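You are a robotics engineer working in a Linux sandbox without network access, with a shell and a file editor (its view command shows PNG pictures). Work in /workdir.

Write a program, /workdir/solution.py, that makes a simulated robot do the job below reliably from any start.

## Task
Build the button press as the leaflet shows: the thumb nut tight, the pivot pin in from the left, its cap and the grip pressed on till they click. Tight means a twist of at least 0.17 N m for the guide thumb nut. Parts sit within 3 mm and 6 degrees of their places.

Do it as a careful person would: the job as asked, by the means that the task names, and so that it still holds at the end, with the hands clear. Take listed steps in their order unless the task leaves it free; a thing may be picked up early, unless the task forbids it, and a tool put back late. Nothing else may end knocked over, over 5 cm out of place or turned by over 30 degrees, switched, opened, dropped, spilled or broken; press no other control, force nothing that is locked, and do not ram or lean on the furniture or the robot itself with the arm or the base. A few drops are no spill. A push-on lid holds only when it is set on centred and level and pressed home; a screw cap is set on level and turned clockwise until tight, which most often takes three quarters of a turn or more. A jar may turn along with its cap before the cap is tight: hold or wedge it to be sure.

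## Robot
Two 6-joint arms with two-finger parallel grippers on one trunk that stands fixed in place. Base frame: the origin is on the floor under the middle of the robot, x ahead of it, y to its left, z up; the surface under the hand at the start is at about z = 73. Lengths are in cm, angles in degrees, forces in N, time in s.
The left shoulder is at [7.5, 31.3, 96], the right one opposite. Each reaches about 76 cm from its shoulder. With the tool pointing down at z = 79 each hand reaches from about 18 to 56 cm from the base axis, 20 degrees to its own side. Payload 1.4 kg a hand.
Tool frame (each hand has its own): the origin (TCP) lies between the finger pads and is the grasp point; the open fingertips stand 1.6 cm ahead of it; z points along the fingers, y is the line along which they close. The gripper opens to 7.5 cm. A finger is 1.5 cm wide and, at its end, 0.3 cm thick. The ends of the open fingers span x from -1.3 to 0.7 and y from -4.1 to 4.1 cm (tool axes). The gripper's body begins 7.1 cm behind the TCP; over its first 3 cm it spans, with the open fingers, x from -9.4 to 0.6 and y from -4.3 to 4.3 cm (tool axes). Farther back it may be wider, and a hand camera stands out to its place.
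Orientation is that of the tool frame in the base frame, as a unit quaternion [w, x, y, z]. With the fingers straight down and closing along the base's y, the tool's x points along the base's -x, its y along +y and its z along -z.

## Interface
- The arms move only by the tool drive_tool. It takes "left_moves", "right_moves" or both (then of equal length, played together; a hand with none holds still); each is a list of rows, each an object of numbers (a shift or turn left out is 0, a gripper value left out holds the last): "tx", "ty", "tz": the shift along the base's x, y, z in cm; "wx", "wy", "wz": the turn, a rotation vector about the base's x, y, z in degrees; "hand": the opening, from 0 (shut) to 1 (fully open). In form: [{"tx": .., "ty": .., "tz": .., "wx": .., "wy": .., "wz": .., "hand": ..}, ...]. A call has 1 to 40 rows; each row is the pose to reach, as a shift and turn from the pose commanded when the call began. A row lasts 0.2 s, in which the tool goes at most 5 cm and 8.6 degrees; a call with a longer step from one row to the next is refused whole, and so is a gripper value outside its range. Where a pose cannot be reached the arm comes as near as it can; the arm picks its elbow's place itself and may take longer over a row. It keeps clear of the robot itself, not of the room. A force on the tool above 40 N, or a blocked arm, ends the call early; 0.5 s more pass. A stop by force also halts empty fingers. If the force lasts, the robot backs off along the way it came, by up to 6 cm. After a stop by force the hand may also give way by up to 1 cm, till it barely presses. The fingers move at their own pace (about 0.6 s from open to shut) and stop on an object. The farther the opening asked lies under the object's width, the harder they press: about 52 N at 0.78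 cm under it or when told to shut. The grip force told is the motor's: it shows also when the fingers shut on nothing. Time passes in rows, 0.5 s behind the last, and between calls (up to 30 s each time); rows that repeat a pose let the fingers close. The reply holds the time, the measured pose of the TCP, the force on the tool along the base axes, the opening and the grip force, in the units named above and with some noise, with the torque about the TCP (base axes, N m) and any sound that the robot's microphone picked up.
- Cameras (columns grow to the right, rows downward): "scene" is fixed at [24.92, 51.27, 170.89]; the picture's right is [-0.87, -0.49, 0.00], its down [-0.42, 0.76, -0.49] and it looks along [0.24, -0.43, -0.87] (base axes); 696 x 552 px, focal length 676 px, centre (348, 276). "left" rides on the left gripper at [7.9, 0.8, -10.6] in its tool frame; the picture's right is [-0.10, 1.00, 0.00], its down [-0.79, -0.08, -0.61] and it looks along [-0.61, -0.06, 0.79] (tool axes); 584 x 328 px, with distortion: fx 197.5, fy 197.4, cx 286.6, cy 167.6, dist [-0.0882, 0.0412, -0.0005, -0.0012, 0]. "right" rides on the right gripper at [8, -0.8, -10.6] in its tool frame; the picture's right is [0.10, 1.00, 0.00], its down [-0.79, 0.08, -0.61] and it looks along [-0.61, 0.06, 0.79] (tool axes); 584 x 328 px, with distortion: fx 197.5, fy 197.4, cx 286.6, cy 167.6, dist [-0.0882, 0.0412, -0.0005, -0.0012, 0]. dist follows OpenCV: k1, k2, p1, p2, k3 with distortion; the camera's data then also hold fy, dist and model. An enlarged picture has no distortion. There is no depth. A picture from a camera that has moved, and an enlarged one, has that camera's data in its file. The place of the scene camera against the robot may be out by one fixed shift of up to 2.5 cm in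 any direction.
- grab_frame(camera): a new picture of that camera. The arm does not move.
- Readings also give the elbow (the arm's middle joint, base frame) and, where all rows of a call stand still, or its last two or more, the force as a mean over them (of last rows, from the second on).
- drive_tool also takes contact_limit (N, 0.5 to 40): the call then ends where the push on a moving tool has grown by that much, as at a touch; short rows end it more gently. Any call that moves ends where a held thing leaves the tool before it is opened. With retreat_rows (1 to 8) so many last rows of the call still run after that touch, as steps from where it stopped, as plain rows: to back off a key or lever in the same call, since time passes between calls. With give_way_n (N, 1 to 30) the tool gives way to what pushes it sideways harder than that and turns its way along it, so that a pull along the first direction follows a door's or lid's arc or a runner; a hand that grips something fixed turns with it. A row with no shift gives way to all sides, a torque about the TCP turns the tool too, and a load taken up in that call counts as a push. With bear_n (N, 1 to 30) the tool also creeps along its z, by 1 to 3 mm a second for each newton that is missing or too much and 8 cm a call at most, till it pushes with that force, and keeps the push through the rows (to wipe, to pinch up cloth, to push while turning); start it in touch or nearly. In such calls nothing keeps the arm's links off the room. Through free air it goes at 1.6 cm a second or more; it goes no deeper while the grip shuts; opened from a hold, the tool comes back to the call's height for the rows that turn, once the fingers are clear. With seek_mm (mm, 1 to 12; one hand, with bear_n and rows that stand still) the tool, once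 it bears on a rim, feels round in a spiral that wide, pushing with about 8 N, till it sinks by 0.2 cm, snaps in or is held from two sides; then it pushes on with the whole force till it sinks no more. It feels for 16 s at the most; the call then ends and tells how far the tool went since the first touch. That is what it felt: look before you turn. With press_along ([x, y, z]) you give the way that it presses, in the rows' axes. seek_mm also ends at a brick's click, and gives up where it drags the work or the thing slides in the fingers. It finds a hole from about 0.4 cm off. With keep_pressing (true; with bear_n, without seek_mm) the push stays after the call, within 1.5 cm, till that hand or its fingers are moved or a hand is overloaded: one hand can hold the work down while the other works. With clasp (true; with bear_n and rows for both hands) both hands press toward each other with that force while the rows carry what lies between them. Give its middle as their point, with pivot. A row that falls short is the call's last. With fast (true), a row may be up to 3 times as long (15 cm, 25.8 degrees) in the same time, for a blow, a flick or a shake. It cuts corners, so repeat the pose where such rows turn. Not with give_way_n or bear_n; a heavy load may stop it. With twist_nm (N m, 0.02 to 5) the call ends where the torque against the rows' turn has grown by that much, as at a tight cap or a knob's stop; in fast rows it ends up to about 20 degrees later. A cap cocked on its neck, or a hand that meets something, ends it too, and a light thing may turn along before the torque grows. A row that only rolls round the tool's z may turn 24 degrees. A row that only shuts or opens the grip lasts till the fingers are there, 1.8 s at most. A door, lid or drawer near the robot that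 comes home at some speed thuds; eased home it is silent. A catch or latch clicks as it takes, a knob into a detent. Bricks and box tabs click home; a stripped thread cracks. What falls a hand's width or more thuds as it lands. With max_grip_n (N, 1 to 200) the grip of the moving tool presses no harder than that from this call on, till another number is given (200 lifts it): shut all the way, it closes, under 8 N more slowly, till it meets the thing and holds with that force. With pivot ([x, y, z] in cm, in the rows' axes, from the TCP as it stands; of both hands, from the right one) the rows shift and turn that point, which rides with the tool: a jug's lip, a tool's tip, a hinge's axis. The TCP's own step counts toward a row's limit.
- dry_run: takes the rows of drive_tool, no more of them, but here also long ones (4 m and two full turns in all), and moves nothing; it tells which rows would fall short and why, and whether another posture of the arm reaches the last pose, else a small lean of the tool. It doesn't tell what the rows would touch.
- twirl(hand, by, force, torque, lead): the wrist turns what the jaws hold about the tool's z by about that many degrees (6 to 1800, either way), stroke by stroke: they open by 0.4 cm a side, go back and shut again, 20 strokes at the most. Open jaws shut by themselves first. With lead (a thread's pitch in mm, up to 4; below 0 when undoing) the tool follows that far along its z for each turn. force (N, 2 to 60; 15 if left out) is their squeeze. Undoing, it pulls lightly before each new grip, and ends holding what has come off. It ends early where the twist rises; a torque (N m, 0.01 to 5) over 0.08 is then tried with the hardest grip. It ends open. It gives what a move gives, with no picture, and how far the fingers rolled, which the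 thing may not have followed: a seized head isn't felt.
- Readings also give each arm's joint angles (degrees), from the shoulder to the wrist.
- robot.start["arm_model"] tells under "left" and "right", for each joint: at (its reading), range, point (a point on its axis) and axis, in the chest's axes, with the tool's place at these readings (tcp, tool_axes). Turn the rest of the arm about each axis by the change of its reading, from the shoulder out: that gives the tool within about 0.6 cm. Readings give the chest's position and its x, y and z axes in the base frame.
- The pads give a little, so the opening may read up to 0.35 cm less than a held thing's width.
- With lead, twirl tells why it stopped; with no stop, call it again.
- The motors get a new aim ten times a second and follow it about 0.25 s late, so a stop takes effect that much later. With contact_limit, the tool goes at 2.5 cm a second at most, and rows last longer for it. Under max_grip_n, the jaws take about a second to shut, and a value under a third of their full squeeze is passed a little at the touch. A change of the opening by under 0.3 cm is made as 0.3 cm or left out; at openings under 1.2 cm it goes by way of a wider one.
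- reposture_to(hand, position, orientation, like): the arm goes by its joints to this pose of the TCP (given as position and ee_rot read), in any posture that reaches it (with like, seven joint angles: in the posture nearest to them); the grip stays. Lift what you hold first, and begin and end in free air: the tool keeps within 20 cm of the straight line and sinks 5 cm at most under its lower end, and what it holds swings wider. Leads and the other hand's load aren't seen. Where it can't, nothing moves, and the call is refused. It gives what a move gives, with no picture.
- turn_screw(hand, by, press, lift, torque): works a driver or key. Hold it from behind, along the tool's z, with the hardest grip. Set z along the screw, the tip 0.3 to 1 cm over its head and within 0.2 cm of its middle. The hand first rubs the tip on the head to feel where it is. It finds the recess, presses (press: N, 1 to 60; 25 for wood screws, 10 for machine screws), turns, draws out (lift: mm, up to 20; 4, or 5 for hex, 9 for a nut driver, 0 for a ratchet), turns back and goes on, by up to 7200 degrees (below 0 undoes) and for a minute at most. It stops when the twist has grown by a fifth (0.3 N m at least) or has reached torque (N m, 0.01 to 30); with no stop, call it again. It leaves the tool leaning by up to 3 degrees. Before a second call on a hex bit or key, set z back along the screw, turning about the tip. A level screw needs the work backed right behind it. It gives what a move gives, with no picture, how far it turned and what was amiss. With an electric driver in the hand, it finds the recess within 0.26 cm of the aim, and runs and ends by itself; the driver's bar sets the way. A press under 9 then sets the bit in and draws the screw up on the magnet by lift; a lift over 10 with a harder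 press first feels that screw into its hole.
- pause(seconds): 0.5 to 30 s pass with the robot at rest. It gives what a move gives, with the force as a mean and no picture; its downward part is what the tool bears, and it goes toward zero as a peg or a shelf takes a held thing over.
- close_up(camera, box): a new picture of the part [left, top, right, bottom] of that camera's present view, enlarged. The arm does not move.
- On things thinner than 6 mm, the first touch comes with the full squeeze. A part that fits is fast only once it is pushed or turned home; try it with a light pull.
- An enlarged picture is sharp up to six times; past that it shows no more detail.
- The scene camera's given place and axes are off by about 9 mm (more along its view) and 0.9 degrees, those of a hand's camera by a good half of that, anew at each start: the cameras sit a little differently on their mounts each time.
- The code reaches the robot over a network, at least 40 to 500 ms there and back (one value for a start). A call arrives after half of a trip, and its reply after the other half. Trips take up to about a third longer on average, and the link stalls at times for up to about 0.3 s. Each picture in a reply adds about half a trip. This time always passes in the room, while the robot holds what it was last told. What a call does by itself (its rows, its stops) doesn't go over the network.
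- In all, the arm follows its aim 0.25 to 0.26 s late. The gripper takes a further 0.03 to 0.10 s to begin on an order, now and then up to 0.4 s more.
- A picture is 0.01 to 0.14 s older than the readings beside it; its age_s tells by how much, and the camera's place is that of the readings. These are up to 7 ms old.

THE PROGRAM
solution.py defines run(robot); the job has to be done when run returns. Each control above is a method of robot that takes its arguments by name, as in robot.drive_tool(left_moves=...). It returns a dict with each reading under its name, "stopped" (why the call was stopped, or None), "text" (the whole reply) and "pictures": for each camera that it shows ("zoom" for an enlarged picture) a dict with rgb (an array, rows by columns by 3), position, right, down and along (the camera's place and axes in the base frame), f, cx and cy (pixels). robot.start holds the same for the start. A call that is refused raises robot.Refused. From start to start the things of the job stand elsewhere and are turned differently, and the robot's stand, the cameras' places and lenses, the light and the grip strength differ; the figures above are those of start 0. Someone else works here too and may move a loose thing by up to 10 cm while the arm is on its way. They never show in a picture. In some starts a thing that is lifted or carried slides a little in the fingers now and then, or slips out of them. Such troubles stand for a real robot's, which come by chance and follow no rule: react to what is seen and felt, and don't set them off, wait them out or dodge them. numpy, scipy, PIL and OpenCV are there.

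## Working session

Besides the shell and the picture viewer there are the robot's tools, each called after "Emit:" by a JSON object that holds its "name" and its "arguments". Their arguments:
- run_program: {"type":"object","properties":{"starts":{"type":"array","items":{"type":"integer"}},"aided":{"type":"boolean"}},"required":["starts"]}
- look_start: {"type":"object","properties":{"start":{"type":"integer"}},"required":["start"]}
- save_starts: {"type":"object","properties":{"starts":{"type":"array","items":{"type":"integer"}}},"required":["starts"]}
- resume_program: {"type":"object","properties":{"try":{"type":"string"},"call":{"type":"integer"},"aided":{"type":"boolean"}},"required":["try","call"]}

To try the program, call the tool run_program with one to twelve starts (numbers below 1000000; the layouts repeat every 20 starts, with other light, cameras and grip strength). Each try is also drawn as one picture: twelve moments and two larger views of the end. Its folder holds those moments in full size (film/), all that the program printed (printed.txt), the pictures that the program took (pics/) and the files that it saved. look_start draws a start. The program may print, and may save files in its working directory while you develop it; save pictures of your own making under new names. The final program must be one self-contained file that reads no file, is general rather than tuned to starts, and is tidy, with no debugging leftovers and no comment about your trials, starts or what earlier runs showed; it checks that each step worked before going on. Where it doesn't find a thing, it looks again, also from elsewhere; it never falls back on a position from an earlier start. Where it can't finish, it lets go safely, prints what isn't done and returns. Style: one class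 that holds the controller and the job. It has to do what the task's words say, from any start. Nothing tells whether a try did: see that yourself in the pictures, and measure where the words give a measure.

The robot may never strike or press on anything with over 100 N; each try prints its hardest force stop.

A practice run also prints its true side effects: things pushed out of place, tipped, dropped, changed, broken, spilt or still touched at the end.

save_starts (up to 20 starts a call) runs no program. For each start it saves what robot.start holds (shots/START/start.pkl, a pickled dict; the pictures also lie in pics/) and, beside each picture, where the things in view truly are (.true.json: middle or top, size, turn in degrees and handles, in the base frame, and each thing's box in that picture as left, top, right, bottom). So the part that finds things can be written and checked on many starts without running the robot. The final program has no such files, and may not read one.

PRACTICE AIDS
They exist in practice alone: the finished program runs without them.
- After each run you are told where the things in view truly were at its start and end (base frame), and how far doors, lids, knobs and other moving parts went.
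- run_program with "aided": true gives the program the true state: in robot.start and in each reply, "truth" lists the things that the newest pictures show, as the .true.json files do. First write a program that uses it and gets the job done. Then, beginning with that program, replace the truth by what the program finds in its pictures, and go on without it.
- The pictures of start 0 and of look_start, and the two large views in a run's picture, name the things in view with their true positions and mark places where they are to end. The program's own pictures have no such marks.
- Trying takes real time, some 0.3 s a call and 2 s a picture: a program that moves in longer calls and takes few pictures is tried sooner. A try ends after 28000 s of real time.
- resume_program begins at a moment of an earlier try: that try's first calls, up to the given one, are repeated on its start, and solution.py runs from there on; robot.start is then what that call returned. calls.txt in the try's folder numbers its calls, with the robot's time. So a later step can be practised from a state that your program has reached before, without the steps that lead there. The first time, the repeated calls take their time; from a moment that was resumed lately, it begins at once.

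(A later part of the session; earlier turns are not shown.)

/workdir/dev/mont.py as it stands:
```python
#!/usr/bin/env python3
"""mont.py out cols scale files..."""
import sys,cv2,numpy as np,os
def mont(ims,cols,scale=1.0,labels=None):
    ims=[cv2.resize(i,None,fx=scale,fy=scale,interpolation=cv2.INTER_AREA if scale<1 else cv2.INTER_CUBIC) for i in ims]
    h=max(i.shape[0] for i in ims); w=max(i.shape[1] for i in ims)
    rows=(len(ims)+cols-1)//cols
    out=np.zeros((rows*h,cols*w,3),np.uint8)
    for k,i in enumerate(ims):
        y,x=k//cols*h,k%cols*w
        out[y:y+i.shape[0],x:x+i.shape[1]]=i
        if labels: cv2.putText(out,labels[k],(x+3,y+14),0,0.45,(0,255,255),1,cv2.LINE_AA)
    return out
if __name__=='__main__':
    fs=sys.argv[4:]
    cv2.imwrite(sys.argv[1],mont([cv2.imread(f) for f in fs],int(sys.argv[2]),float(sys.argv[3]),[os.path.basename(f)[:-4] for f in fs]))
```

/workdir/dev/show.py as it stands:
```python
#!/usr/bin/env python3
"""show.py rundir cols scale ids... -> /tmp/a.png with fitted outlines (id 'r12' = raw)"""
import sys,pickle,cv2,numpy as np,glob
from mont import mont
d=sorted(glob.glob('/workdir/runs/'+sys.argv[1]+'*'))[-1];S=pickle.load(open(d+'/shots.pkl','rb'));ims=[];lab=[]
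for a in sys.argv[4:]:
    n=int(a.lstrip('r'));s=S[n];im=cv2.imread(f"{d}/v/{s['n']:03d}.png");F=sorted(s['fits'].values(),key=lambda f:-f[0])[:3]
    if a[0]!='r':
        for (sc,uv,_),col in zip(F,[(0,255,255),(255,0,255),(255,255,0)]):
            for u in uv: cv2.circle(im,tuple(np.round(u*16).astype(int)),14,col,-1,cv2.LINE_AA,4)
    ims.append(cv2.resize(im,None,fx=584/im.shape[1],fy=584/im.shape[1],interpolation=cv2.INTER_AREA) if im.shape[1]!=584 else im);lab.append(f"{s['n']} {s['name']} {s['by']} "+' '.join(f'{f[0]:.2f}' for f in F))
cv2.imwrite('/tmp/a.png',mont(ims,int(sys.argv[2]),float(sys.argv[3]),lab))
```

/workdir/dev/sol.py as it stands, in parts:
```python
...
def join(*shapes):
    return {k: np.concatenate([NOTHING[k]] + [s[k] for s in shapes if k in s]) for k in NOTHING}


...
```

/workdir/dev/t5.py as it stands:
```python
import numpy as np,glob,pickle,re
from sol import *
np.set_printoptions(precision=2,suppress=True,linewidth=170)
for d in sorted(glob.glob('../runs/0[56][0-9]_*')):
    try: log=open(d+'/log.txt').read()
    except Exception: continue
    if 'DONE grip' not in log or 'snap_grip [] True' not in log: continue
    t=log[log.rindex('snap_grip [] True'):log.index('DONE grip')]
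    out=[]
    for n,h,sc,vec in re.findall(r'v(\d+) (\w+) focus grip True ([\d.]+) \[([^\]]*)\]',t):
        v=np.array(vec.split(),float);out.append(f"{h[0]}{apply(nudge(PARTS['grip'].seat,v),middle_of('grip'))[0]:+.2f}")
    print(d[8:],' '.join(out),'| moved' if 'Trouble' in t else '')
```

Emit:
{"name": "run_program", "arguments": {"starts": [259,260,261,262,263,264,265,266,267,268,269,270], "aided": true}}

```text
start 259: the program ran to its end; ended at 2208 s after 1012 calls; force stops 0; side effects: none; picture: runs/067_start259/film.png
truly, at the start (base frame, cm): press frame middle [41.7, -12.4, 85.1], turned 168.0 degrees; lower die middle [61.4, 9.6, 76.4], turned -81.0 degrees; guide bush middle [39.7, 4.0, 74.8], turned -93.0 degrees; return spring middle [34.8, 3.8, 74.2], turned 170.0 degrees; press ram middle [40.5, 27.2, 78.0], turned -113.0 degrees; press lever middle [41.2, -38.8, 74.0], turned 21.0 degrees; pivot pin middle [60.5, 15.0, 77.0], turned -81.0 degrees; edge guide middle [69.0, -23.4, 74.1], turned -55.0 degrees; pivot cap middle [51.3, -32.2, 73.8], turned -121.0 degrees; lever grip middle [53.2, -45.6, 74.4], turned 103.0 degrees; guide thumb nut middle [59.7, -33.7, 73.9], turned 80.0 degrees; die block middle [60.5, 15.0, 74.6], turned -81.0 degrees
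truly, at the end (base frame, cm): press frame middle [47.8, -10.7, 85.1], turned -86.0 degrees; lower die middle [43.5, -9.2, 78.9], turned 26.0 degrees; guide bush middle [43.4, -9.2, 89.5], turned -140.0 degrees; return spring middle [43.4, -9.1, 92.5], turned 127.0 degrees; press ram middle [43.4, -9.2, 89.7], turned -153.0 degrees; press lever middle [41.4, -9.4, 95.7], turned -86.0 degrees; pivot pin middle [49.0, -8.7, 95.7], turned 4.0 degrees; edge guide middle [43.8, -15.5, 79.8], turned -86.0 degrees; pivot cap middle [49.1, -11.6, 95.7], turned -176.0 degrees; lever grip middle [32.5, -10.0, 95.6], turned 98.0 degrees
The press is built.

start 260: the program ran to its end; ended at 1971 s after 1105 calls; force stops 0; side effects: none; picture: runs/067_start260/film.png
truly, at the start (base frame, cm): press frame middle [53.7, 4.1, 85.1], turned -170.0 degrees; lower die middle [50.7, 23.6, 76.4], turned -101.0 degrees; guide bush middle [65.9, 26.4, 74.8], turned -135.0 degrees; return spring middle [32.4, 13.0, 74.2], turned -112.0 degrees; press ram middle [35.1, 36.2, 78.0], turned 2.0 degrees; press lever middle [40.7, -22.8, 74.0], turned -1.0 degrees; pivot pin middle [51.8, 29.0, 77.0], turned -101.0 degrees; edge guide middle [58.5, -18.9, 74.1], turned -127.0 degrees; pivot cap middle [46.7, -23.6, 73.8], turned -147.0 degrees; lever grip middle [43.1, -39.2, 74.4], turned 68.0 degrees; guide thumb nut middle [49.5, -29.1, 73.9], turned 0.0 degrees; torn waist middle [39.0, -71.0, 74.7], turned -90.0 degrees; die block middle [51.8, 29.0, 74.6], turned -101.0 degrees; new waist middle [50.0, -71.0, 74.7], turned -90.0 degrees
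truly, at the end (base frame, cm): press frame middle [45.9, -7.9, 85.1], turned -84.0 degrees; lower die middle [41.5, -6.5, 78.9], turned -153.0 degrees; guide bush middle [41.4, -6.5, 89.5], turned -159.0 degrees; return spring middle [41.4, -6.5, 92.5], turned -168.0 degrees; press ram middle [41.4, -6.5, 89.7], turned -77.0 degrees; press lever middle [39.5, -6.8, 95.7], turned -84.0 degrees; edge guide middle [42.1, -12.9, 79.8], turned -84.0 degrees; pivot cap middle [47.3, -8.9, 95.7], turned -174.0 degrees; lever grip middle [30.6, -7.8, 95.6], turned -89.0 degrees; guide thumb nut middle [42.2, -13.1, 80.2], turned 24.0 degrees
The press is built.

start 261: the program ran to its end; ended at 2534 s after 1618 calls; force stops 0; side effects: none; picture: runs/067_start261/film.png
truly, at the start (base frame, cm): press frame middle [51.7, -5.7, 85.1], turned -13.0 degrees; lower die middle [53.2, 13.9, 76.4], turned -87.0 degrees; guide bush middle [45.1, 13.9, 74.8], turned -98.0 degrees; return spring middle [61.7, 10.2, 74.2], turned 133.0 degrees; press ram middle [41.1, 29.5, 78.0], turned -163.0 degrees; press lever middle [35.7, -30.1, 74.0], turned 11.0 degrees; pivot pin middle [53.0, 19.4, 77.0], turned -87.0 degrees; edge guide middle [73.7, -26.5, 74.1], turned -77.0 degrees; pivot cap middle [52.7, -29.3, 73.8], turned 89.0 degrees; lever grip middle [46.2, -32.4, 74.4], turned 27.0 degrees; guide thumb nut middle [61.5, -23.9, 73.9], turned -149.0 degrees; pink coat button middle [61.2, 53.2, 74.2], turned 146.0 degrees; blue coat button middle [61.3, 57.5, 74.2], turned -82.0 degrees; torn waist middle [39.0, -81.0, 74.7], turned -90.0 degrees
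truly, at the end (base frame, cm): press frame middle [47.6, -7.2, 85.1], turned -81.0 degrees; lower die middle [43.2, -6.1, 78.9], turned 28.0 degrees; guide bush middle [43.1, -6.1, 89.5], turned -126.0 degrees; return spring middle [43.0, -6.1, 92.5], turned 113.0 degrees; press ram middle [43.1, -6.1, 89.7], turned 152.0 degrees; press lever middle [41.2, -6.5, 95.7], turned -81.0 degrees; pivot pin middle [48.6, -5.1, 95.7], turned 9.0 degrees; edge guide middle [44.1, -12.4, 79.8], turned -82.0 degrees; pivot cap middle [49.1, -8.1, 95.7], turned 9.0 degrees; lever grip middle [32.3, -7.9, 95.6], turned -82.0 degrees; guide thumb nut middle [44.1, -12.7, 80.2], turned -91.0 degrees
Trying again, as the lever is nowhere to be seen
Trying again, as the lever is nowhere to be seen
Trying again, as the pin sticks
The press is built.

start 262: the program ran to its end; ended at 1798 s after 940 calls; force stops 0; side effects: none; picture: runs/067_start262/film.png
truly, at the start (base frame, cm): press frame middle [55.3, -4.8, 85.1], turned -90.0 degrees; lower die middle [60.2, 15.4, 76.4], turned -63.0 degrees; guide bush middle [36.0, 6.5, 74.8], turned -124.0 degrees; return spring middle [46.9, 12.0, 74.2], turned -127.0 degrees; press ram middle [37.9, 29.9, 78.0], turned -144.0 degrees; press lever middle [43.3, -29.5, 74.0], turned 17.0 degrees; pivot pin middle [57.7, 20.2, 77.0], turned -63.0 degrees; edge guide middle [33.1, -31.0, 74.1], turned 118.0 degrees; lever grip middle [56.0, -34.9, 74.4], turned 178.0 degrees; guide thumb nut middle [50.7, -23.4, 73.9], turned -113.0 degrees; die block middle [57.7, 20.2, 74.6], turned -63.0 degrees; torn waist middle [39.0, -76.0, 74.7], turned -90.0 degrees; new waist middle [50.0, -76.0, 74.7],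 turned -90.0 degrees
truly, at the end (base frame, cm): press frame middle [46.6, -7.0, 85.1], turned -79.0 degrees; lower die middle [42.1, -6.0, 78.9], turned 73.0 degrees; guide bush middle [42.1, -6.0, 89.5], turned -163.0 degrees; return spring middle [42.0, -6.1, 92.5], turned -144.0 degrees; press ram middle [42.1, -6.0, 89.7], turned 172.0 degrees; press lever middle [40.2, -6.5, 95.7], turned -79.0 degrees; pivot pin middle [47.6, -4.9, 95.7], turned 11.0 degrees; edge guide middle [43.3, -12.3, 79.8], turned -79.0 degrees; pivot cap middle [48.1, -7.8, 95.7], turned -169.0 degrees; lever grip middle [31.4, -8.2, 95.6], turned -80.0 degrees; guide thumb nut middle [43.4, -12.5, 80.2], turned -115.0 degrees
Trying again, as the frame has been moved
The press is built.

start 263: the program ran to its end; ended at 1539 s after 868 calls; force stops 0; side effects: none; picture: runs/067_start263/film.png
truly, at the start (base frame, cm): press frame middle [49.3, -12.7, 85.1], turned -87.0 degrees; lower die middle [45.3, 7.1, 76.4], turned -87.0 degrees; guide bush middle [34.0, 21.4, 74.8], turned -100.0 degrees; return spring middle [29.9, -4.2, 74.2], turned 41.0 degrees; press ram middle [52.9, 21.7, 78.0], turned 144.0 degrees; press lever middle [34.8, -25.6, 74.0], turned -2.0 degrees; pivot pin middle [45.1, 12.6, 77.0], turned -87.0 degrees; edge guide middle [39.9, -54.3, 74.1], turned -12.0 degrees; pivot cap middle [49.3, -30.1, 73.8], turned 38.0 degrees; lever grip middle [56.9, -38.7, 74.4], turned 19.0 degrees; guide thumb nut middle [32.7, -42.9, 73.9], turned -13.0 degrees; pink coat button middle [56.2, 48.2, 74.2], turned 146.0 degrees; blue coat button middle [56.3, 52.5, 74.2], turned -82.0 degrees; black coat button middle [60.5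, 48.1, 74.2], turned 12.0 degrees; die block middle [45.1, 12.6, 74.6], turned -87.0 degrees; teal coat button middle [60.3, 52.4, 74.2], turned -28.0 degrees
truly, at the end (base frame, cm): press frame middle [49.3, -12.7, 85.1], turned -87.0 degrees; lower die middle [45.0, -11.2, 78.9], turned -105.0 degrees; guide bush middle [45.0, -11.2, 89.5], turned -149.0 degrees; return spring middle [44.8, -11.2, 92.5], turned -4.0 degrees; press ram middle [44.9, -11.2, 89.7], turned 107.0 degrees; press lever middle [43.0, -11.2, 95.7], turned -87.0 degrees; pivot pin middle [50.5, -10.8, 95.7], turned 3.0 degrees; edge guide middle [45.2, -17.5, 79.8], turned -87.0 degrees; pivot cap middle [50.7, -13.8, 95.7], turned 3.0 degrees; lever grip middle [34.0, -11.7, 95.6], turned -94.0 degrees; guide thumb nut middle [45.3, -17.8, 80.2], turned -57.0 degrees; die block middle [44.9, 12.7, 74.6], turned -87.0 degrees
The press is built.
CRASH tr(Spy,name,lambda s,*a,**k: fn(s,lambda:base(s,*a,**k),*a,**k))
                                                           ~~~~^^^^^^^^^^
  File "solution.py", line 1460, in travel
    raise Trouble(f'the {hand} hand was stopped on its way')
<run_path>.Trouble: the left hand was stopped on its way

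start 264: the program ran to its end; ended at 2122 s after 1057 calls; force stops 0; side effects: none; picture: runs/067_start264/film.png
truly, at the start (base frame, cm): press frame middle [52.7, -7.7, 85.1], turned 168.0 degrees; lower die middle [55.6, 12.5, 76.4], turned -73.0 degrees; guide bush middle [37.9, 23.2, 74.8], turned -123.0 degrees; return spring middle [35.0, 4.1, 74.2], turned -68.0 degrees; press ram middle [67.5, 24.3, 78.0], turned -103.0 degrees; press lever middle [36.9, -27.3, 74.0], turned 2.0 degrees; pivot pin middle [53.9, 17.8, 77.0], turned -73.0 degrees; edge guide middle [72.0, -46.7, 74.1], turned 36.0 degrees; pivot cap middle [54.9, -26.8, 73.8], turned 25.0 degrees; lever grip middle [58.3, -35.4, 74.4], turned -27.0 degrees; guide thumb nut middle [45.7, -26.8, 73.9], turned -115.0 degrees
truly, at the end (base frame, cm): press frame middle [47.6, -9.2, 85.1], turned -89.0 degrees; lower die middle [43.3, -7.4, 78.9], turned 81.0 degrees; guide bush middle [43.3, -7.5, 89.5], turned -128.0 degrees; return spring middle [43.3, -7.5, 92.5], turned -21.0 degrees; press ram middle [43.3, -7.5, 89.7], turned -138.0 degrees; press lever middle [41.3, -7.6, 95.7], turned -89.0 degrees; pivot pin middle [48.9, -7.3, 95.7], turned 1.0 degrees; edge guide middle [43.3, -13.8, 79.8], turned -89.0 degrees; pivot cap middle [48.9, -10.2, 95.7], turned 1.0 degrees; lever grip middle [32.3, -7.6, 95.6], turned 91.0 degrees; guide thumb nut middle [43.4, -14.1, 80.2], turned -98.0 degrees
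The press is built.

start 265: the program ran to its end; ended at 2308 s after 1188 calls; force stops 0; side effects: none; picture: runs/067_start265/film.png
truly, at the start (base frame, cm): press frame middle [63.6, -10.0, 85.1], turned -15.0 degrees; lower die middle [61.2, 9.7, 76.4], turned -84.0 degrees; guide bush middle [33.8, 4.1, 74.8], turned -1.0 degrees; return spring middle [36.3, 32.0, 74.2], turned 33.0 degrees; press ram middle [46.9, 33.1, 78.0], turned -10.0 degrees; press lever middle [42.7, -19.4, 74.0], turned -5.0 degrees; pivot pin middle [60.6, 15.1, 77.0], turned -84.0 degrees; edge guide middle [52.9, -29.7, 74.1], turned -59.0 degrees; pivot cap middle [35.1, -29.2, 73.8], turned 150.0 degrees; lever grip middle [38.6, -41.7, 74.4], turned -132.0 degrees; guide thumb nut middle [43.2, -34.5, 73.9], turned -172.0 degrees; torn waist middle [39.0, -76.0, 74.7], turned -90.0 degrees; new waist middle [50.0, -76.0, 74.7], turned -90.0 degrees
truly, at the end (base frame, cm): press frame middle [48.2, -11.4, 85.1], turned -87.0 degrees; lower die middle [43.8, -9.9, 78.9], turned -1.0 degrees; guide bush middle [43.9, -9.9, 89.5], turned -31.0 degrees; return spring middle [43.9, -9.9, 92.5], turned -1.0 degrees; press ram middle [43.9, -9.9, 89.7], turned -98.0 degrees; press lever middle [41.9, -10.0, 95.7], turned -87.0 degrees; pivot pin middle [49.4, -9.5, 95.7], turned 3.0 degrees; edge guide middle [44.1, -16.2, 79.8], turned -87.0 degrees; pivot cap middle [49.5, -12.5, 95.7], turned 3.0 degrees; lever grip middle [32.9, -10.5, 95.6], turned 94.0 degrees; guide thumb nut middle [44.2, -16.5, 80.2], turned -149.0 degrees
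Trying again, as the frame has been moved
Trying again, as the ram slipped out of the left hand
Trying again, as the pin slipped out of the left hand
The press is built.

start 266: the program ran to its end; ended at 2173 s after 1015 calls; force stops 0; side effects: none; picture: runs/067_start266/film.png
truly, at the start (base frame, cm): press frame middle [59.2, -26.2, 85.1], turned -12.0 degrees; lower die middle [55.7, 4.3, 76.4], turned -79.0 degrees; guide bush middle [41.4, 5.5, 74.8], turned 66.0 degrees; return spring middle [28.6, -5.5, 74.2], turned 37.0 degrees; press ram middle [46.2, 13.4, 78.0], turned 60.0 degrees; press lever middle [35.6, -31.1, 74.0], turned 3.0 degrees; pivot pin middle [54.7, 9.7, 77.0], turned -79.0 degrees; edge guide middle [66.3, -48.2, 74.1], turned -58.0 degrees; pivot cap middle [41.0, -17.9, 73.8], turned -30.0 degrees; lever grip middle [37.1, -48.1, 74.4], turned -71.0 degrees; guide thumb nut middle [52.3, -43.8, 73.9], turned 140.0 degrees; pink coat button middle [56.2, 43.2, 74.2], turned 146.0 degrees; blue coat button middle [56.3, 47.5, 74.2], turned -82.0 degrees; black coat button middle [60.5, 43.1, 74.2], turned 12.0 degrees; teal coat button middle [60.3, 47.4, 74.2], turned -28.0 degrees; shallow button tray middle [60.5, 47.5, 73.8], turned -90.0 degrees
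truly, at the end (base frame, cm): press frame middle [48.9, -12.9, 85.1], turned -89.0 degrees; lower die middle [44.6, -11.2, 78.9], turned 62.0 degrees; guide bush middle [44.6, -11.3, 89.5], turned -53.0 degrees; return spring middle [44.5, -11.3, 92.5], turned -11.0 degrees; press ram middle [44.5, -11.3, 89.7], turned 31.0 degrees; press lever middle [42.6, -11.4, 95.7], turned -89.0 degrees; pivot pin middle [50.2, -11.1, 95.7], turned 1.0 degrees; edge guide middle [44.7, -17.6, 79.8], turned -89.0 degrees; pivot cap middle [50.2, -14.0, 95.7], turned 1.0 degrees; lever grip middle [33.6, -11.5, 95.6], turned -90.0 degrees; guide thumb nut middle [44.7, -17.9, 80.2], turned 171.0 degrees
The press is built.

start 267: the program ran to its end; ended at 1792 s after 911 calls; force stops 0; side effects: none; picture: runs/067_start267/film.png
truly, at the start (base frame, cm): press frame middle [62.1, -14.6, 85.1], turned -94.0 degrees; lower die middle [44.4, 2.3, 76.4], turned -109.0 degrees; guide bush middle [41.7, 24.5, 74.8], turned 120.0 degrees; return spring middle [43.9, -10.9, 74.2], turned -163.0 degrees; press ram middle [55.9, 24.8, 78.0], turned 96.0 degrees; press lever middle [43.7, -34.9, 74.0], turned 4.0 degrees; pivot pin middle [46.3, 7.5, 77.0], turned -109.0 degrees; edge guide middle [67.7, -38.6, 74.1], turned -23.0 degrees; pivot cap middle [45.4, -21.1, 73.8], turned 81.0 degrees; lever grip middle [55.1, -44.2, 74.4], turned 36.0 degrees; guide thumb nut middle [54.9, -32.3, 73.9], turned -132.0 degrees; die block middle [46.3, 7.5, 74.6], turned -109.0 degrees; torn waist middle [44.0, -81.0, 74.7], turned -90.0 degrees
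truly, at the end (base frame, cm): press frame middle [46.8, -14.8, 85.1], turned -86.0 degrees; lower die middle [42.4, -13.3, 78.9], turned 15.0 degrees; guide bush middle [42.4, -13.2, 89.5], turned 109.0 degrees; return spring middle [42.4, -13.2, 92.5], turned 139.0 degrees; press ram middle [42.4, -13.2, 89.7], turned 56.0 degrees; press lever middle [40.4, -13.5, 95.7], turned -86.0 degrees; pivot pin middle [48.0, -12.8, 95.7], turned 4.0 degrees; edge guide middle [42.8, -19.6, 79.8], turned -86.0 degrees; pivot cap middle [48.2, -15.7, 95.7], turned -176.0 degrees; lever grip middle [31.5, -14.0, 95.6], turned 95.0 degrees; guide thumb nut middle [42.9, -19.9, 80.2], turned 47.0 degrees
The press is built.

start 268: the program ran to its end; ended at 2113 s after 1103 calls; force stops 0; side effects: none; picture: runs/067_start268/film.png
truly, at the start (base frame, cm): press frame middle [53.9, 0.5, 85.1], turned -90.0 degrees; lower die middle [53.8, 25.8, 76.4], turned -57.0 degrees; guide bush middle [68.0, 18.2, 74.8], turned 65.0 degrees; return spring middle [33.0, 36.1, 74.2], turned -37.0 degrees; press ram middle [43.0, 35.0, 78.0], turned 120.0 degrees; press lever middle [34.7, -15.4, 74.0], turned 28.0 degrees; pivot pin middle [50.9, 30.4, 77.0], turned -57.0 degrees; edge guide middle [55.4, -22.5, 74.1], turned -77.0 degrees; pivot cap middle [61.3, -16.2, 73.8], turned 31.0 degrees; lever grip middle [42.0, -30.2, 74.4], turned 123.0 degrees; guide thumb nut middle [45.2, -18.1, 73.9], turned -73.0 degrees; die block middle [50.9, 30.4, 74.6], turned -57.0 degrees; torn waist middle [39.0, -71.0, 74.7], turned -90.0 degrees; new waist middle [50.0, -71.0, 74.7], turned -90.0 degrees
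truly, at the end (base frame, cm): press frame middle [45.3, -6.9, 85.1], turned -92.0 degrees; lower die middle [41.1, -5.0, 78.9], turned -103.0 degrees; guide bush middle [41.1, -5.0, 89.5], turned 30.0 degrees; return spring middle [41.0, -5.0, 92.5], turned -82.0 degrees; press ram middle [41.1, -5.0, 89.7], turned 64.0 degrees; press lever middle [39.1, -5.1, 95.7], turned -92.0 degrees; pivot pin middle [46.7, -5.1, 95.7], turned -2.0 degrees; edge guide middle [40.9, -11.4, 79.8], turned -92.0 degrees; pivot cap middle [46.6, -8.1, 95.7], turned -2.0 degrees; lever grip middle [30.1, -4.8, 95.6], turned 95.0 degrees; guide thumb nut middle [40.9, -11.7, 80.2], turned -16.0 degrees
The press is built.

start 269: the program ran to its end; ended at 2143 s after 1212 calls; force stops 0; side effects: none; picture: runs/067_start269/film.png
truly, at the start (base frame, cm): press frame middle [62.0, -15.2, 85.1], turned -19.0 degrees; lower die middle [51.5, 6.7, 76.4], turned -73.0 degrees; guide bush middle [36.7, 31.6, 74.8], turned -108.0 degrees; return spring middle [37.0, 15.2, 74.2], turned -69.0 degrees; press ram middle [32.7, 25.1, 78.0], turned -40.0 degrees; press lever middle [37.0, -31.6, 74.0], turned -13.0 degrees; pivot pin middle [49.8, 12.0, 77.0], turned -73.0 degrees; edge guide middle [61.1, -42.3, 74.1], turned -95.0 degrees; pivot cap middle [44.8, -9.8, 73.8], turned 96.0 degrees; lever grip middle [53.1, -51.1, 74.4], turned 3.0 degrees; guide thumb nut middle [56.3, -33.6, 73.9], turned 155.0 degrees; die block middle [49.8, 12.0, 74.6], turned -73.0 degrees; torn waist middle [39.0, -81.0, 74.7], turned -90.0 degrees
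truly, at the end (base frame, cm): press frame middle [47.2, -11.5, 85.1], turned -85.0 degrees; lower die middle [42.8, -10.2, 78.9], turned 43.0 degrees; guide bush middle [42.7, -10.2, 89.5], turned -100.0 degrees; return spring middle [42.7, -10.2, 92.5], turned -126.0 degrees; press ram middle [42.7, -10.2, 89.7], turned -74.0 degrees; press lever middle [40.8, -10.3, 95.7], turned -86.0 degrees; pivot pin middle [48.3, -9.5, 95.7], turned 5.0 degrees; edge guide middle [43.2, -16.4, 79.8], turned -85.0 degrees; pivot cap middle [48.5, -12.4, 95.7], turned -175.0 degrees; lever grip middle [31.8, -11.0, 95.6], turned 97.0 degrees; guide thumb nut middle [43.3, -16.7, 80.2], turned -13.0 degrees
The press is built.

start 270: the program ran to its end; ended at 2205 s after 1017 calls; force stops 0; side effects: none; picture: runs/067_start270/film.png
truly, at the start (base frame, cm): press frame middle [60.0, -12.8, 85.1], turned -9.0 degrees; lower die middle [55.7, 10.9, 76.4], turned -82.0 degrees; guide bush middle [39.9, 30.4, 74.8], turned 153.0 degrees; return spring middle [42.3, 12.7, 74.2], turned 146.0 degrees; press ram middle [32.1, 29.3, 78.0], turned -123.0 degrees; press lever middle [34.5, -27.6, 74.0], turned 0.0 degrees; pivot pin middle [54.9, 16.4, 77.0], turned -82.0 degrees; edge guide middle [42.1, -13.2, 74.1], turned -92.0 degrees; pivot cap middle [31.7, -5.8, 73.8], turned -27.0 degrees; lever grip middle [45.9, -31.4, 74.4], turned -54.0 degrees; guide thumb nut middle [40.9, -22.7, 73.9], turned 36.0 degrees; die block middle [54.9, 16.4, 74.6], turned -82.0 degrees; torn waist middle [34.0, -76.0, 74.7], turned -90.0 degrees; new waist middle [45.0, -76.0, 74.7], turned -90.0 degrees
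truly, at the end (base frame, cm): press frame middle [48.4, -8.6, 85.1], turned -85.0 degrees; lower die middle [44.0, -7.2, 78.9], turned -73.0 degrees; guide bush middle [44.0, -7.2, 89.5], turned 132.0 degrees; return spring middle [43.9, -7.3, 92.5], turned 109.0 degrees; press ram middle [44.0, -7.3, 89.7], turned -163.0 degrees; press lever middle [42.0, -7.3, 95.7], turned -86.0 degrees; pivot pin middle [49.6, -6.6, 95.7], turned 5.0 degrees; edge guide middle [44.5, -13.5, 79.8], turned -85.0 degrees; pivot cap middle [49.8, -9.6, 95.7], turned 5.0 degrees; lever grip middle [33.1, -8.0, 95.6], turned -89.0 degrees; guide thumb nut middle [44.6, -13.8, 80.2], turned 129.0 degrees
The press is built.
```

```bash
cd /workdir/dev; sed -i "s/0\[56\]\[0-9\]_/067_/" t5.py; python t5.py; for d in ../runs/067_*; do echo -n "${d:8} "; grep EXTRA $d/log.txt | sed 's/.*EXTRA//' | python -c "
import sys,re
o=[]
for l in sys.stdin:
    a,b=re.findall(r'\[([^\]]*)\]',l);a=[float(x) for x in a.split()];b=[float(x) for x in b.split()]
    o.append(f'{l.split()[0][0]}{l.split()[1][0]}({a[0]:.0f},{a[1]:.0f}){b[0]:+.2f}')
print(' '.join(o))"; done; tail -22 ../runs/067_start263/log.txt | cut -c1-330
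```

```text
067_start259 r+0.56 r-0.07 r-0.21 r+0.09 r+0.17 
067_start260 r+0.08 r+0.04 
067_start261 r+0.08 r+0.05 
067_start262 l+0.02 l+0.05 
067_start263 r-0.29 r-0.03 r-0.07 
067_start264 r+0.32 r+0.03 r-0.09 
067_start265 l-0.30 l-0.08 r+0.12 
067_start266 r+0.46 l+0.16 r+0.09 
067_start267 r+0.07 r-0.04 
067_start268 r+0.58 r+0.09 r-0.01 
067_start269 r+0.57 r-0.01 r+0.03 
067_start270 l+0.36 l+0.43 r-0.18 r-0.21 r-0.15 r-0.19 
067_start259 lT(-6,-11)+0.08 rT(22,3)+0.11 lF(-12,13)+0.11 rT(12,-11)+0.05 lT(-16,-1)+0.09 rT(13,5)+0.06
067_start260 lT(-6,-11)+0.08 rT(19,2)+0.11 lT(-17,10)-0.03 rT(11,-9)+0.03 lT(-13,-0)+0.02 rT(15,6)+0.09
067_start261 rT(4,-13)+0.16 lT(-16,14)+0.16 rT(12,4)+0.15 lT(-14,-4)-0.02 rT(18,-8)-0.01 lT(-12,13)-0.02
067_start262 rT(9,-10)-0.02 lT(-19,16)+0.05 lT(-12,-6)+0.11 lT(-11,8)+0.06 rT(-3,-13)+0.03 rT(20,0)+0.01
067_start263 rT(11,4)-0.03 lT(-20,-9)+0.10
067_start264 rT(3,-13)+0.02 lT(-17,11)+0.05 rT(20,7)+0.00 lT(-10,3)+0.00 lT(-15,-13)+0.07 lT(-12,-12)-0.02
067_start265 lT(-11,-8)+0.06 rT(21,-0)+0.10 rT(10,-10)+0.08 lT(-10,7)+0.10 lT(-1,-18)+0.09 rT(12,4)+0.13
067_start266 lT(-3,-13)+0.01 lF(-14,13)+0.01 rT(21,1)+0.00 rT(11,4)+0.05 lT(-17,-4)+0.13 rT(12,-10)+0.07
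067_start267 rT(7,-11)-0.03 lT(-21,17)+0.04 lT(-13,-7)+0.00 rT(17,-0)+0.03 lT(-5,-20)+0.01 lT(-10,7)-0.11
067_start268 lT(-13,1)+0.09 rT(21,1)+0.09 rT(7,-17)+0.03 rT(13,6)+0.05 lT(-9,-13)+0.05 rT(17,-6)+0.01
067_start269 lT(-8,9)+0.01 rT(19,-13)-0.04 lT(-10,-16)-0.01 rT(15,5)+0.05 rT(4,-11)+0.03 lT(-21,0)+0.06
067_start270 lT(-7,-10)-0.10 rT(20,2)-0.15 lF(-15,11)-0.15 rT(9,-12)-0.16 lT(-14,-2)-0.03 rT(9,4)-0.13
    try: f()
         ~^^
  File "solution.py", line 3232, in <lambda>
    cv2.setNumThreads(1);s=Spy(robot);guarded(s,lambda:extra(s))
                                                       ~~~~~^^^
  File "solution.py", line 3226, in extra
    s.clear_of(hand,q);s.travel(hand,q,FULL_GAP);s.focus_on('grip')
                       ~~~~~~~~^^^^^^^^^^^^^^^^^
  File "solution.py", line 3115, in <lambda>
    if base: setattr(Spy,name,lambda s,*a,**k: fn(s,lambda:base(s,*a,**k),*a,**k))
                                               ~~^^^^^^^^^^^^^^^^^^^^^^^^^^^^^^^^
  File "solution.py", line 3120, in g
    try: return f()
                ~^^
  File "solution.py", line 3115, in <lambda>
    if base: setattr(Spy,name,lambda s,*a,**k: fn(s,lambda:base(s,*a,**k),*a,**k))
                                                           ~~~~^^^^^^^^^^
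  File "solution.py", line 1460, in travel
    raise Trouble(f'the {hand} hand was stopped on its way')
<run_path>.Trouble: the left hand was stopped on its way

[#868 t=1539 real=2276 cpu=255] END
```

```bash
cd /workdir; grep -v "^   v\|settle in\|CHECKPOINT" runs/067_start261/log.txt | awk '/DONE ram/{f=1} /DONE pin/{f=0} f' | cut -c1-210 | head -120
```

```text
[#673 t=1267 real=1861 cpu=243] DONE ram (array([-0.15, -0.11, 16.7 ]), 0, 152.0)
[#680 t=1274 real=1870 cpu=246] survey 6 pics; sought [] errors {'block': 2.7, 'pin': 2.7, 'lever': 3.2, 'grip': 3.6, 'cap': 3.7} frame [ 46.42  -9.6  -84.79] ([47.6, -7.3], -81.0, 0)
[#680 t=1274 real=1870 cpu=246] STEP lever
[#680 t=1274 real=1871 cpu=246] plan lever right 20 w 1.6 skew 0 cost 0.3 None
[#682 t=1284 real=1875 cpu=246] forget ['lever'] None
[#682 t=1284 real=1875 cpu=246] take right lever False gap 3.58 [ -5.  18. 131.  36.  19. 103.]
[#692 t=1303 real=1906 cpu=255] inspect_loose ['lever'] None
[#692 t=1303 real=1906 cpu=255] survey 8 pics; sought ['lever'] errors {'block': 2.7, 'pin': 2.7, 'grip': 3.6, 'cap': 3.7, 'lever': 3.4} frame [ 46.42  -9.6  -84.79] ([47.6, -7.3], -81.0, 0)
[#692 t=1303 real=1906 cpu=255] plan lever right 15 w 1.6 skew 0 cost 1.3 None
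[#694 t=1309 real=1910 cpu=255] refute ['lever'] None
[#694 t=1309 real=1910 cpu=255] take right lever False gap 3.58 [ -2.  16. 133.  33.  15. 101.]
[#905 t=1501 real=2313 cpu=342] TROUBLE lever the lever is nowhere to be seen
[#905 t=1501 real=2313 cpu=342] recover [Trouble('the lever is nowhere to be seen')] None
[#915 t=1516 real=2341 cpu=351] inspect_loose ['lever'] None
[#915 t=1516 real=2341 cpu=351] survey 8 pics; sought ['lever'] errors {'block': 2.7, 'pin': 2.7, 'grip': 3.6, 'cap': 3.7, 'lever': 3.2} frame [ 46.42  -9.6  -84.79] ([47.6, -7.3], -81.0, 0)
[#915 t=1516 real=2341 cpu=351] STEP lever
[#915 t=1516 real=2341 cpu=352] plan lever right 20 w 1.6 skew 0 cost 2.3 None
[#917 t=1526 real=2348 cpu=352] refute ['lever'] None
[#917 t=1526 real=2348 cpu=352] take right lever False gap 3.58 [ -5.  18. 131.  36.  19. 104.]
[#1110 t=1692 real=2606 cpu=424] TROUBLE lever the lever is nowhere to be seen
[#1110 t=1692 real=2606 cpu=424] recover [Trouble('the lever is nowhere to be seen')] None
[#1120 t=1708 real=2624 cpu=433] inspect_loose ['lever'] None
[#1120 t=1708 real=2624 cpu=433] survey 8 pics; sought ['lever'] errors {'block': 2.8, 'pin': 2.7, 'grip': 3.6, 'cap': 3.7, 'lever': 3.2} frame [ 46.42  -9.6  -84.79] ([47.6, -7.3], -81.0, 0)
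[#1120 t=1708 real=2624 cpu=433] STEP lever
[#1120 t=1708 real=2624 cpu=433] plan lever right 10 w 1.6 skew 0 cost 2.2 (array([ 51.21, -53.62]), array([ 0., -0.,  1.]))
[#1129 t=1722 real=2633 cpu=434] take right lever True gap 1.6 [-14.  26. 130.  27.  10. -67.]
[#1135 t=1741 real=2657 cpu=440] set_down ['right'] None
[#1135 t=1741 real=2657 cpu=440] plan lever right 25 w 1.6 skew 0 cost 0.1 None
[#1148 t=1759 real=2668 cpu=441] take right lever True gap 1.6 [-37.  56.  73.  43.  25.  70.]
   #1167 dip [-0.04  0.04  2.95] -> [-0.33  0.05  2.53  0.47 12.51 -0.1 ] lag [-0.3 -1.1 -0.8 -0.7] [0.3 1.1 0.2 0.1]
   #1168 dip [-0.33  0.05  2.53] -> [ 0.14 -0.06  0.74 -0.55 -0.41 -0.01] lag [-0.3 -1.1 -0.8 -0.7] [0.3 1.1 0.2 0.1]
[#1168 t=1801 real=2728 cpu=451] lower ['right'] True
   #1179 lay [0.03 0.12 0.25] -> [0.   0.18 0.03 0.37 0.16 0.04] lag [-0.2 -1.1 -0.9 -0.7] [ 0.4  1.1 -0.   0. ]
   #1192 lay [0.03 0.19 0.43] -> [-0.06  0.12  0.11  0.42  0.17 -0.08] lag [-0.2 -1.1 -0.9 -0.7] [ 0.4  1.1 -0.   0.1]
[#1199 t=1825 real=2769 cpu=453] leave ['right'] None
[#1204 t=1834 real=2775 cpu=454] see_seated ['lever'] True
[#1204 t=1834 real=2775 cpu=454] DONE lever (array([-0.14, -1.93, 22.7 ]), 90, -81.0)
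[#1209 t=1840 real=2784 cpu=456] survey 4 pics; sought [] errors {'block': 2.7, 'pin': 2.7, 'grip': 3.6, 'cap': 3.7} frame [ 46.42  -9.62 -84.79] ([47.6, -7.3], -81.0, 0)
[#1209 t=1840 real=2784 cpu=456] STEP pin
[#1209 t=1840 real=2784 cpu=457] plan pin left 20 w 2.02 skew 0 cost 0.2 None
[#1221 t=1857 real=2792 cpu=457] take left pin True gap 1.86 [-15.  46.  74.  42.  -2.  -5.]
   #1245 rub_in [0.08 0.1  5.29] -> [-0.21  0.47  4.77  0.08  0.27  0.5 ] lag [ 0.  -0.4 -0.2 -1.1] [ 0.8  1.   1.1 -0.1]
   #1246 rock [-0.21  0.47  4.77] -> [-0.17  0.51  4.74  0.6   0.32  0.45] lag [ 0.  -0.4 -0.2 -1.1] [ 0.8  1.   1.1 -0.1]
   #1247 rock [-0.17  0.51  4.74] -> [-0.06  0.51  4.73  0.68 -0.23  0.21] lag [ 0.  -0.4 -0.2 -1.1] [ 0.8  1.   1.1 -0.1]
   #1248 rock [-0.06  0.51  4.73] -> [-0.05  0.52  4.75  0.59  0.09  0.62] lag [ 0.  -0.4 -0.2 -1.1] [ 0.8  1.   1.1 -0.1]
   #1267 rub_in [-0.07  0.04  5.38] -> [ 0.01  0.95  4.83  0.52 -0.04  0.4 ] lag [ 0.  -0.6 -0.3 -0.8] [ 0.8  0.9  1.  -0.1]
   #1281 lean_in [-0.01  0.04  5.31] -> [ 0.06  0.12  4.59  0.07 -0.4  -0.19] lag [-0.  -0.6 -0.4 -0.8] [0.8 0.9 1.  0.1]
[#1281 t=1944 real=2889 cpu=465] enter ['left'] None
   #1282 lower [0.06 0.12 4.59] -> [ 0.11  0.03  3.61  0.06 -0.17 -0.15] lag [-0.  -0.6 -0.4 -0.8] [0.8 0.9 1.  0.1]
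   #1283 lower [0.11 0.03 3.61] -> [ 0.28 -0.03  3.5  -0.2  -0.21  0.27] lag [-0.  -0.6 -0.4 -0.8] [0.8 0.9 1.  0.1]
   #1284 rock [ 0.28 -0.03  3.5 ] -> [ 0.31  0.05  3.61  0.09 -0.6  -0.15] lag [-0.  -0.6 -0.4 -0.8] [0.8 0.9 1.  0.1]
   #1285 lower [0.31 0.05 3.61] -> [ 0.49 -0.06  3.41 -0.15 -0.46 -0.06] lag [-0.  -0.6 -0.4 -0.8] [0.8 0.9 1.  0.1]
   #1286 rock [ 0.49 -0.06  3.41] -> [ 0.5   0.01  3.57  0.04 -1.17 -0.13] lag [-0.  -0.6 -0.4 -0.8] [0.8 0.9 1.  0.1]
   #1287 lower [0.5  0.01 3.57] -> [ 0.46 -0.02  3.4  -0.07 -0.5   0.02] lag [-0.  -0.6 -0.4 -0.8] [0.8 0.9 1.  0.1]
   #1288 rock [ 0.46 -0.02  3.4 ] -> [ 0.49 -0.01  3.54  0.04 -0.54 -0.05] lag [-0.  -0.6 -0.4 -0.8] [0.8 0.9 1.  0.1]
   #1289 lower [ 0.49 -0.01  3.54] -> [ 0.67 -0.05  3.38 -0.27 -0.33  0.05] lag [-0.  -0.6 -0.4 -0.8] [0.8 0.9 1.  0.1]
[#1289 t=1962 real=2924 cpu=465] lower ['left'] False
[#1289 t=1962 real=2924 cpu=465] TROUBLE pin the pin sticks
[#1299 t=2002 real=2961 cpu=475] forget ['pin'] None
[#1299 t=2002 real=2961 cpu=475] lay_down ['left'] None
[#1299 t=2002 real=2961 cpu=475] set_down ['left'] None
[#1299 t=2002 real=2961 cpu=475] recover [Trouble('the pin sticks')] None
[#1359 t=2061 real=3038 cpu=508] inspect_loose ['pin'] None
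[#1359 t=2061 real=3038 cpu=508] survey 57 pics; sought ['pin'] errors {'block': 2.7, 'grip': 3.6, 'cap': 3.7, 'pin': 2.8} frame [ 46.38  -9.6  -84.83] ([47.6, -7.3], -81.0, 0)
[#1359 t=2061 real=3038 cpu=508] STEP pin
[#1363 t=2071 real=3045 cpu=510] see_seated ['lever'] True
[#1363 t=2071 real=3045 cpu=510] plan pin left 60 w 2.02 skew 0 cost 1.0 None
[#1378 t=2094 real=3055 cpu=511] take left pin True gap 1.86 [ 40.  55.  78.  64. -17.  45.]
   #1395 rub_in [ 0.02 -0.04  5.36] -> [ 0.32 -0.04  4.6   0.09 -0.21  0.09] lag [-0.1 -1.  -0.4 -1. ] [0.6 0.8 0.6 0. ]
[#1395 t=2128 real=3090 cpu=515] enter ['left'] None
   #1396 lower [ 0.32 -0.04  4.6 ] -> [ 0.11 -0.02  3.58  0.1   0.2  -0.09] lag [-0.1 -1.  -0.4 -1. ] [0.6 0.8 0.6 0. ]
   #1397 lower [ 0.11 -0.02  3.58] -> [ 0.08 -0.    2.39  0.23  0.29 -0.19] lag [-0.1 -1.  -0.4 -1. ] [0.6 0.8 0.6 0. ]
   #1398 lower [ 0.08 -0.    2.39] -> [ 0.08  0.    1.18  0.44 -0.1  -0.09] lag [-0.1 -1.  -0.4 -1. ] [0.6 0.8 0.6 0. ]
   #1399 lower [0.08 0.   1.18] -> [ 0.03  0.    0.16  0.19 -0.11 -0.13] lag [-0.1 -1.  -0.4 -1. ] [0.6 0.8 0.6 0. ]
   #1400 lower [0.03 0.   0.16] -> [ 0.04  0.02 -0.27  0.3   0.09 -0.1 ] lag [-0.1 -1.  -0.4 -1. ] [0.6 0.8 0.6 0. ]
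[#1400 t=2136 real=3102 cpu=515] lower ['left'] True
[#1407 t=2141 real=3110 cpu=516] leave ['left'] None
[#1411 t=2148 real=3114 cpu=517] see_seated ['pin'] True
```

```bash
cd /workdir; grep -n "lever loose\|take right lever" runs/067_start261/log.txt | head -30 | cut -c1-150; grep -B8 -A1 "fail_travel" runs/067_start263/log.txt | cut -c1-420; grep -n "def take\b" -A40 src/f_parts.py; grep -n "def see_loose" -A32 src/e_find.py; grep -n "def refute" -A12 src/*.py
```

```text
28:   v74 lever loose 0.79 [ 0.01  0.03 -0.01]
49:   v87 lever loose 0.77 [-0.05 -0.06 -0.  ]
102:   v119 lever loose 0.78 [ 0.01  0.13 -0.01]
156:   v155 lever loose 0.78 [-0.03  0.   -0.01]
201:   v184 lever loose 0.79 [ 0.03  0.02 -0.02]
235:   v206 lever loose 0.79 [ 0.04  0.   -0.02]
282:   v239 lever loose 0.77 [-0.02 -0.09 -0.02]
369:   v305 lever loose 0.77 [-0.05 -0.11 -0.01]
374:   v307 lever loose 0.61 None
376:[#682 t=1284 real=1875 cpu=246] take right lever False gap 3.58 [ -5.  18. 131.  36.  19. 103.]
384:   v316 lever loose 0.59 None
386:[#694 t=1309 real=1910 cpu=255] take right lever False gap 3.58 [ -2.  16. 133.  33.  15. 101.]
401:   v523 lever loose 0.61 None
403:[#917 t=1526 real=2348 cpu=352] take right lever False gap 3.58 [ -5.  18. 131.  36.  19. 104.]
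418:   v713 lever loose 0.72 [-0.15 -0.16 -0.02]
419:   v714 lever loose 0.63 [ 0.05  0.11 -0.08]
421:[#1129 t=1722 real=2633 cpu=434] take right lever True gap 1.6 [-14.  26. 130.  27.  10. -67.]
425:   v717 lever loose 0.73 [-0.07  0.14 -0.5 ]
426:   v718 lever loose 0.68 [0.16 0.23 0.08]
429:[#1148 t=1759 real=2668 cpu=441] take right lever True gap 1.6 [-37.  56.  73.  43.  25.  70.]
   v386 right focus grip True 0.84 [ 0.06  0.19 -0.15 -0.09 -0.38 -0.25]
[#857 t=1507 real=2249 cpu=253] EXTRA right True [11.3   3.99 12.55] [ -0.03 -10.95  22.67]
   v387 left frame ok 0.64 [-0.01 -0.    0.   -0.    0.01  0.01]
   v388 left focus grip True 0.59 [-0.04  0.2  -0.08 -0.21 -0.84 -0.25]
[#861 t=1521 real=2261 cpu=254] EXTRA left True [-19.82  -8.66  -2.81] [  0.1  -11.02  22.65]
   ! #862 drive_tool None ['left hand out of reach, approached as far as the arm can: row 26 (row 26: the arm would meet the other arm; short by 0.4 cm and 0.0 degrees)']
   ! #865 drive_tool None ['left hand out of reach, approached as far as the arm can: row 10 (row 10: the arm would meet the other arm; short by 1.2 cm and 0.0 degrees)']
   ! #867 drive_tool None ['left hand out of reach, approached as far as the arm can: row 14 (row 14: the arm would meet the other arm; short by 1.3 cm and 0.0 degrees)']
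[#868 t=1539 real=2276 cpu=255] CHECKPOINT fail_travel_868 call 868
Traceback (most recent call last):
182:    def take(self, hand, name, grasp, skew=0):
183-        """Takes a loose part; returns False if it is not where it was thought to be."""
184-        place, width = self.loose[name], width_of(name, grasp)
185-        gap = opening(width, skew)
186-        q = self.reach(hand, askew(name, place, skew) @ grasp @ shift(0, 0, -4))[0]
187-        self.clear_of(hand, q)
188-        self.travel(hand, q, gap)
189-        for back, reach, rises in ((1.8, 2., (0, -.5, .5)), (0, .6, (0,))):
190-            view = self.look(hand, apply(place, middle_of(name)), 1.5 + back / 2 + size_of(name) / 2)
191-            seen = self.see_loose(name, place, view, reach, rises)
192-            if seen is None and back and self.shows(view, name):
193-                self.doubt(name)
194-                return False
195-            place = place if seen is None else seen
196-            self.loose[name] = levelled(self.loose[name], place)
197-            T = askew(name, place, skew) @ grasp
198-            if self.reach(hand, T)[1] < -3:
199-                return False
200-            self.slide(hand, T @ shift(0, 0, -back), 1.)
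201-            self.settle(hand, T @ shift(0, 0, -back), (0, 0, 1), within=.25 if back else .12)
202-        self.set_gap(hand, 0, max_grip_n=SQUEEZE.get(name, 200))
203-        if not -.45 < self.gap[hand] - width < .25 + abs(skew) / 15:
204-            self.set_gap(hand, gap)
205-            self.slide(hand, self.tool(hand) @ shift(0, 0, -3), .8)
206-            self.forget(name)
207-            return False
208-        del self.loose[name]
209-        self.note_load(hand, name, askew(name, place, skew * (self.gap[hand] < width + .25)))
210-        self.slide(hand, shift(0, 0, LIFT.get(name, 1.5) + .5) @ self.tool(hand), .6, free=False)
211-        self.check_load(hand)
212-        self.see_held(hand)
213-        return True
214-
215-    def fitting(self, hand, T, seating):
216-        """The pose T, turned about the part's axis so that it suits the present grasp; None if no turn does."""
217-        name = self.held[hand][0]
218-        spins = pose(turn(2, np.arange(-180, 180, 5.) if PARTS[name].spins is None else [0]))
219-        cost = self.costs(hand, name, T, spins @ inverse(self.in_hand(hand)), seating, .7)
220-        return T @ spins[cost.argmin()] if np.isfinite(cost.min()) else None
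221-
222-    def carry(self, hand, T):
src/e_find.py:233:    def refute(self, name):
src/e_find.py-234-        """Takes note that what looked like a part is something else."""
src/e_find.py-235-        self.refuted.append((name, self.loose.pop(name)[:3, 3]))
src/e_find.py-236-
src/e_find.py-237-    def doubt(self, name):
src/e_find.py-238-        """Has a loose part looked for anew; not at the same place, if it was never plainly seen there."""
src/e_find.py-239-        (self.refute if name in self.faint else self.forget)(name)
src/e_find.py-240-
src/e_find.py-241-    def check_frame(self):
src/e_find.py-242-        """Makes sure of the frame's place, and finds it anew if it has been moved."""
src/e_find.py-243-        if not self.see_frame(self.look('scene', apply(self.frame(), (1, 4, 10)), 18), 2.):
src/e_find.py-244-            self.find_frame()
src/e_find.py-245-
```

```bash
cd /workdir; grep -n "def see_loose" -A26 src/*.py | cut -d- -f3- | cut -c1-150; grep -n "def shows" -A8 src/*.py| cut -d- -f3-; grep -n "faint" src/*.py; cd dev; python show.py 067_start261 2 1.3 307 316 523 713
```

```text
src/f_parts.py:142:    def see_loose(self, name, T, view, reach, rises=(0,)):
        """A loose part's pose as a view shows it within reach of T, or None."""
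        middle, upright, view = middle_of(name), is_round(name, T), self.covered(view, name)
        swings, trust = (0,) if upright or reach < 1 else (0, -8, 8), level_trust(T, 1, .01 if upright else 8)
        guesses = [shift(0, 0, rise) @ swung(T, middle, a) for a in swings for rise in rises]
        match = search(PARTS[name].shape, guesses, view, reach, trust, middle, True, tries=3 + len(guesses))
        return match.pose if match.score > .7 or self.worth(name, match, view) > .33 else None

    def see_held(self, hand, camera=None):
        """Corrects the estimates from a view of the held part; tells whether it is seen, or None if it is out of sight."""
        name, camera = self.held[hand][0], camera or hand
        part, T = PARTS[name], self.load(hand)
        ends = apply(T, [(0, 0, 0), np.array(part.hold) + Z])
        view = self.covered(self.look(camera, ends.mean(0), 1.8 + np.linalg.norm(ends[1] - ends[0]) / 2), name)
        shown = len(outline(part.shape, T, view))
        if shown < 35:
            return None
        pinch, closing, best = apply(T, np.array(part.hold) + .7 * Z), self.tool(hand)[:3, 1], None
        for turns, cm, degrees, enough in (([0], .2, 2.5, .3), ([0, -7, 7, -15, 15, -25, 25], .5, 4, .4)):
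            trust = np.linalg.inv(self.slip(hand, cm, degrees) + np.diag([.1, .1, .1, .3, .3, .3]) ** 2)
            guesses = pose(rotation(np.outer(turns, closing)), pinch) @ shift(-pinch) @ T
            match = search(part.shape, guesses, view, 2.5 * cm, trust, part.hold, tries=3 + len(turns))
            doubt = .08 + .005 * np.linalg.norm(between(T, match.pose)[3:])
            if match.count > .6 * shown and match.score > max(enough, best.score + doubt if best else 0):
                best = match
            if match.score > .42:
                break
src/e_find.py:207:    def shows(self, view, name):
        """Whether a loose thing's place is open to a view."""
        points = apply(self.loose[name], core_of(name))
        points = points[points[:, 2] >= np.median(points[:, 2])]
        solids = self.cover(view['name'], [name, 'block', *IN_BLOCK])['solids']
        return (in_view(view, points, 10) & ~hidden(points, view['camera'][:3, 3], solids, .8)).mean() > .8

    def glance(self, view):
        """Checks the loose things that a view shows, and forgets those that are gone."""
src/d_core.py:30:        self.seated, self.tried, self.fast, self.faint = {}, set(), set(), set()
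src/e_find.py:170:                self.faint.add(name)
src/e_find.py:221:            elif name not in self.faint:
src/e_find.py:239:        (self.refute if name in self.faint else self.forget)(name)
src/f_parts.py:259:        self.faint.discard(name)
```

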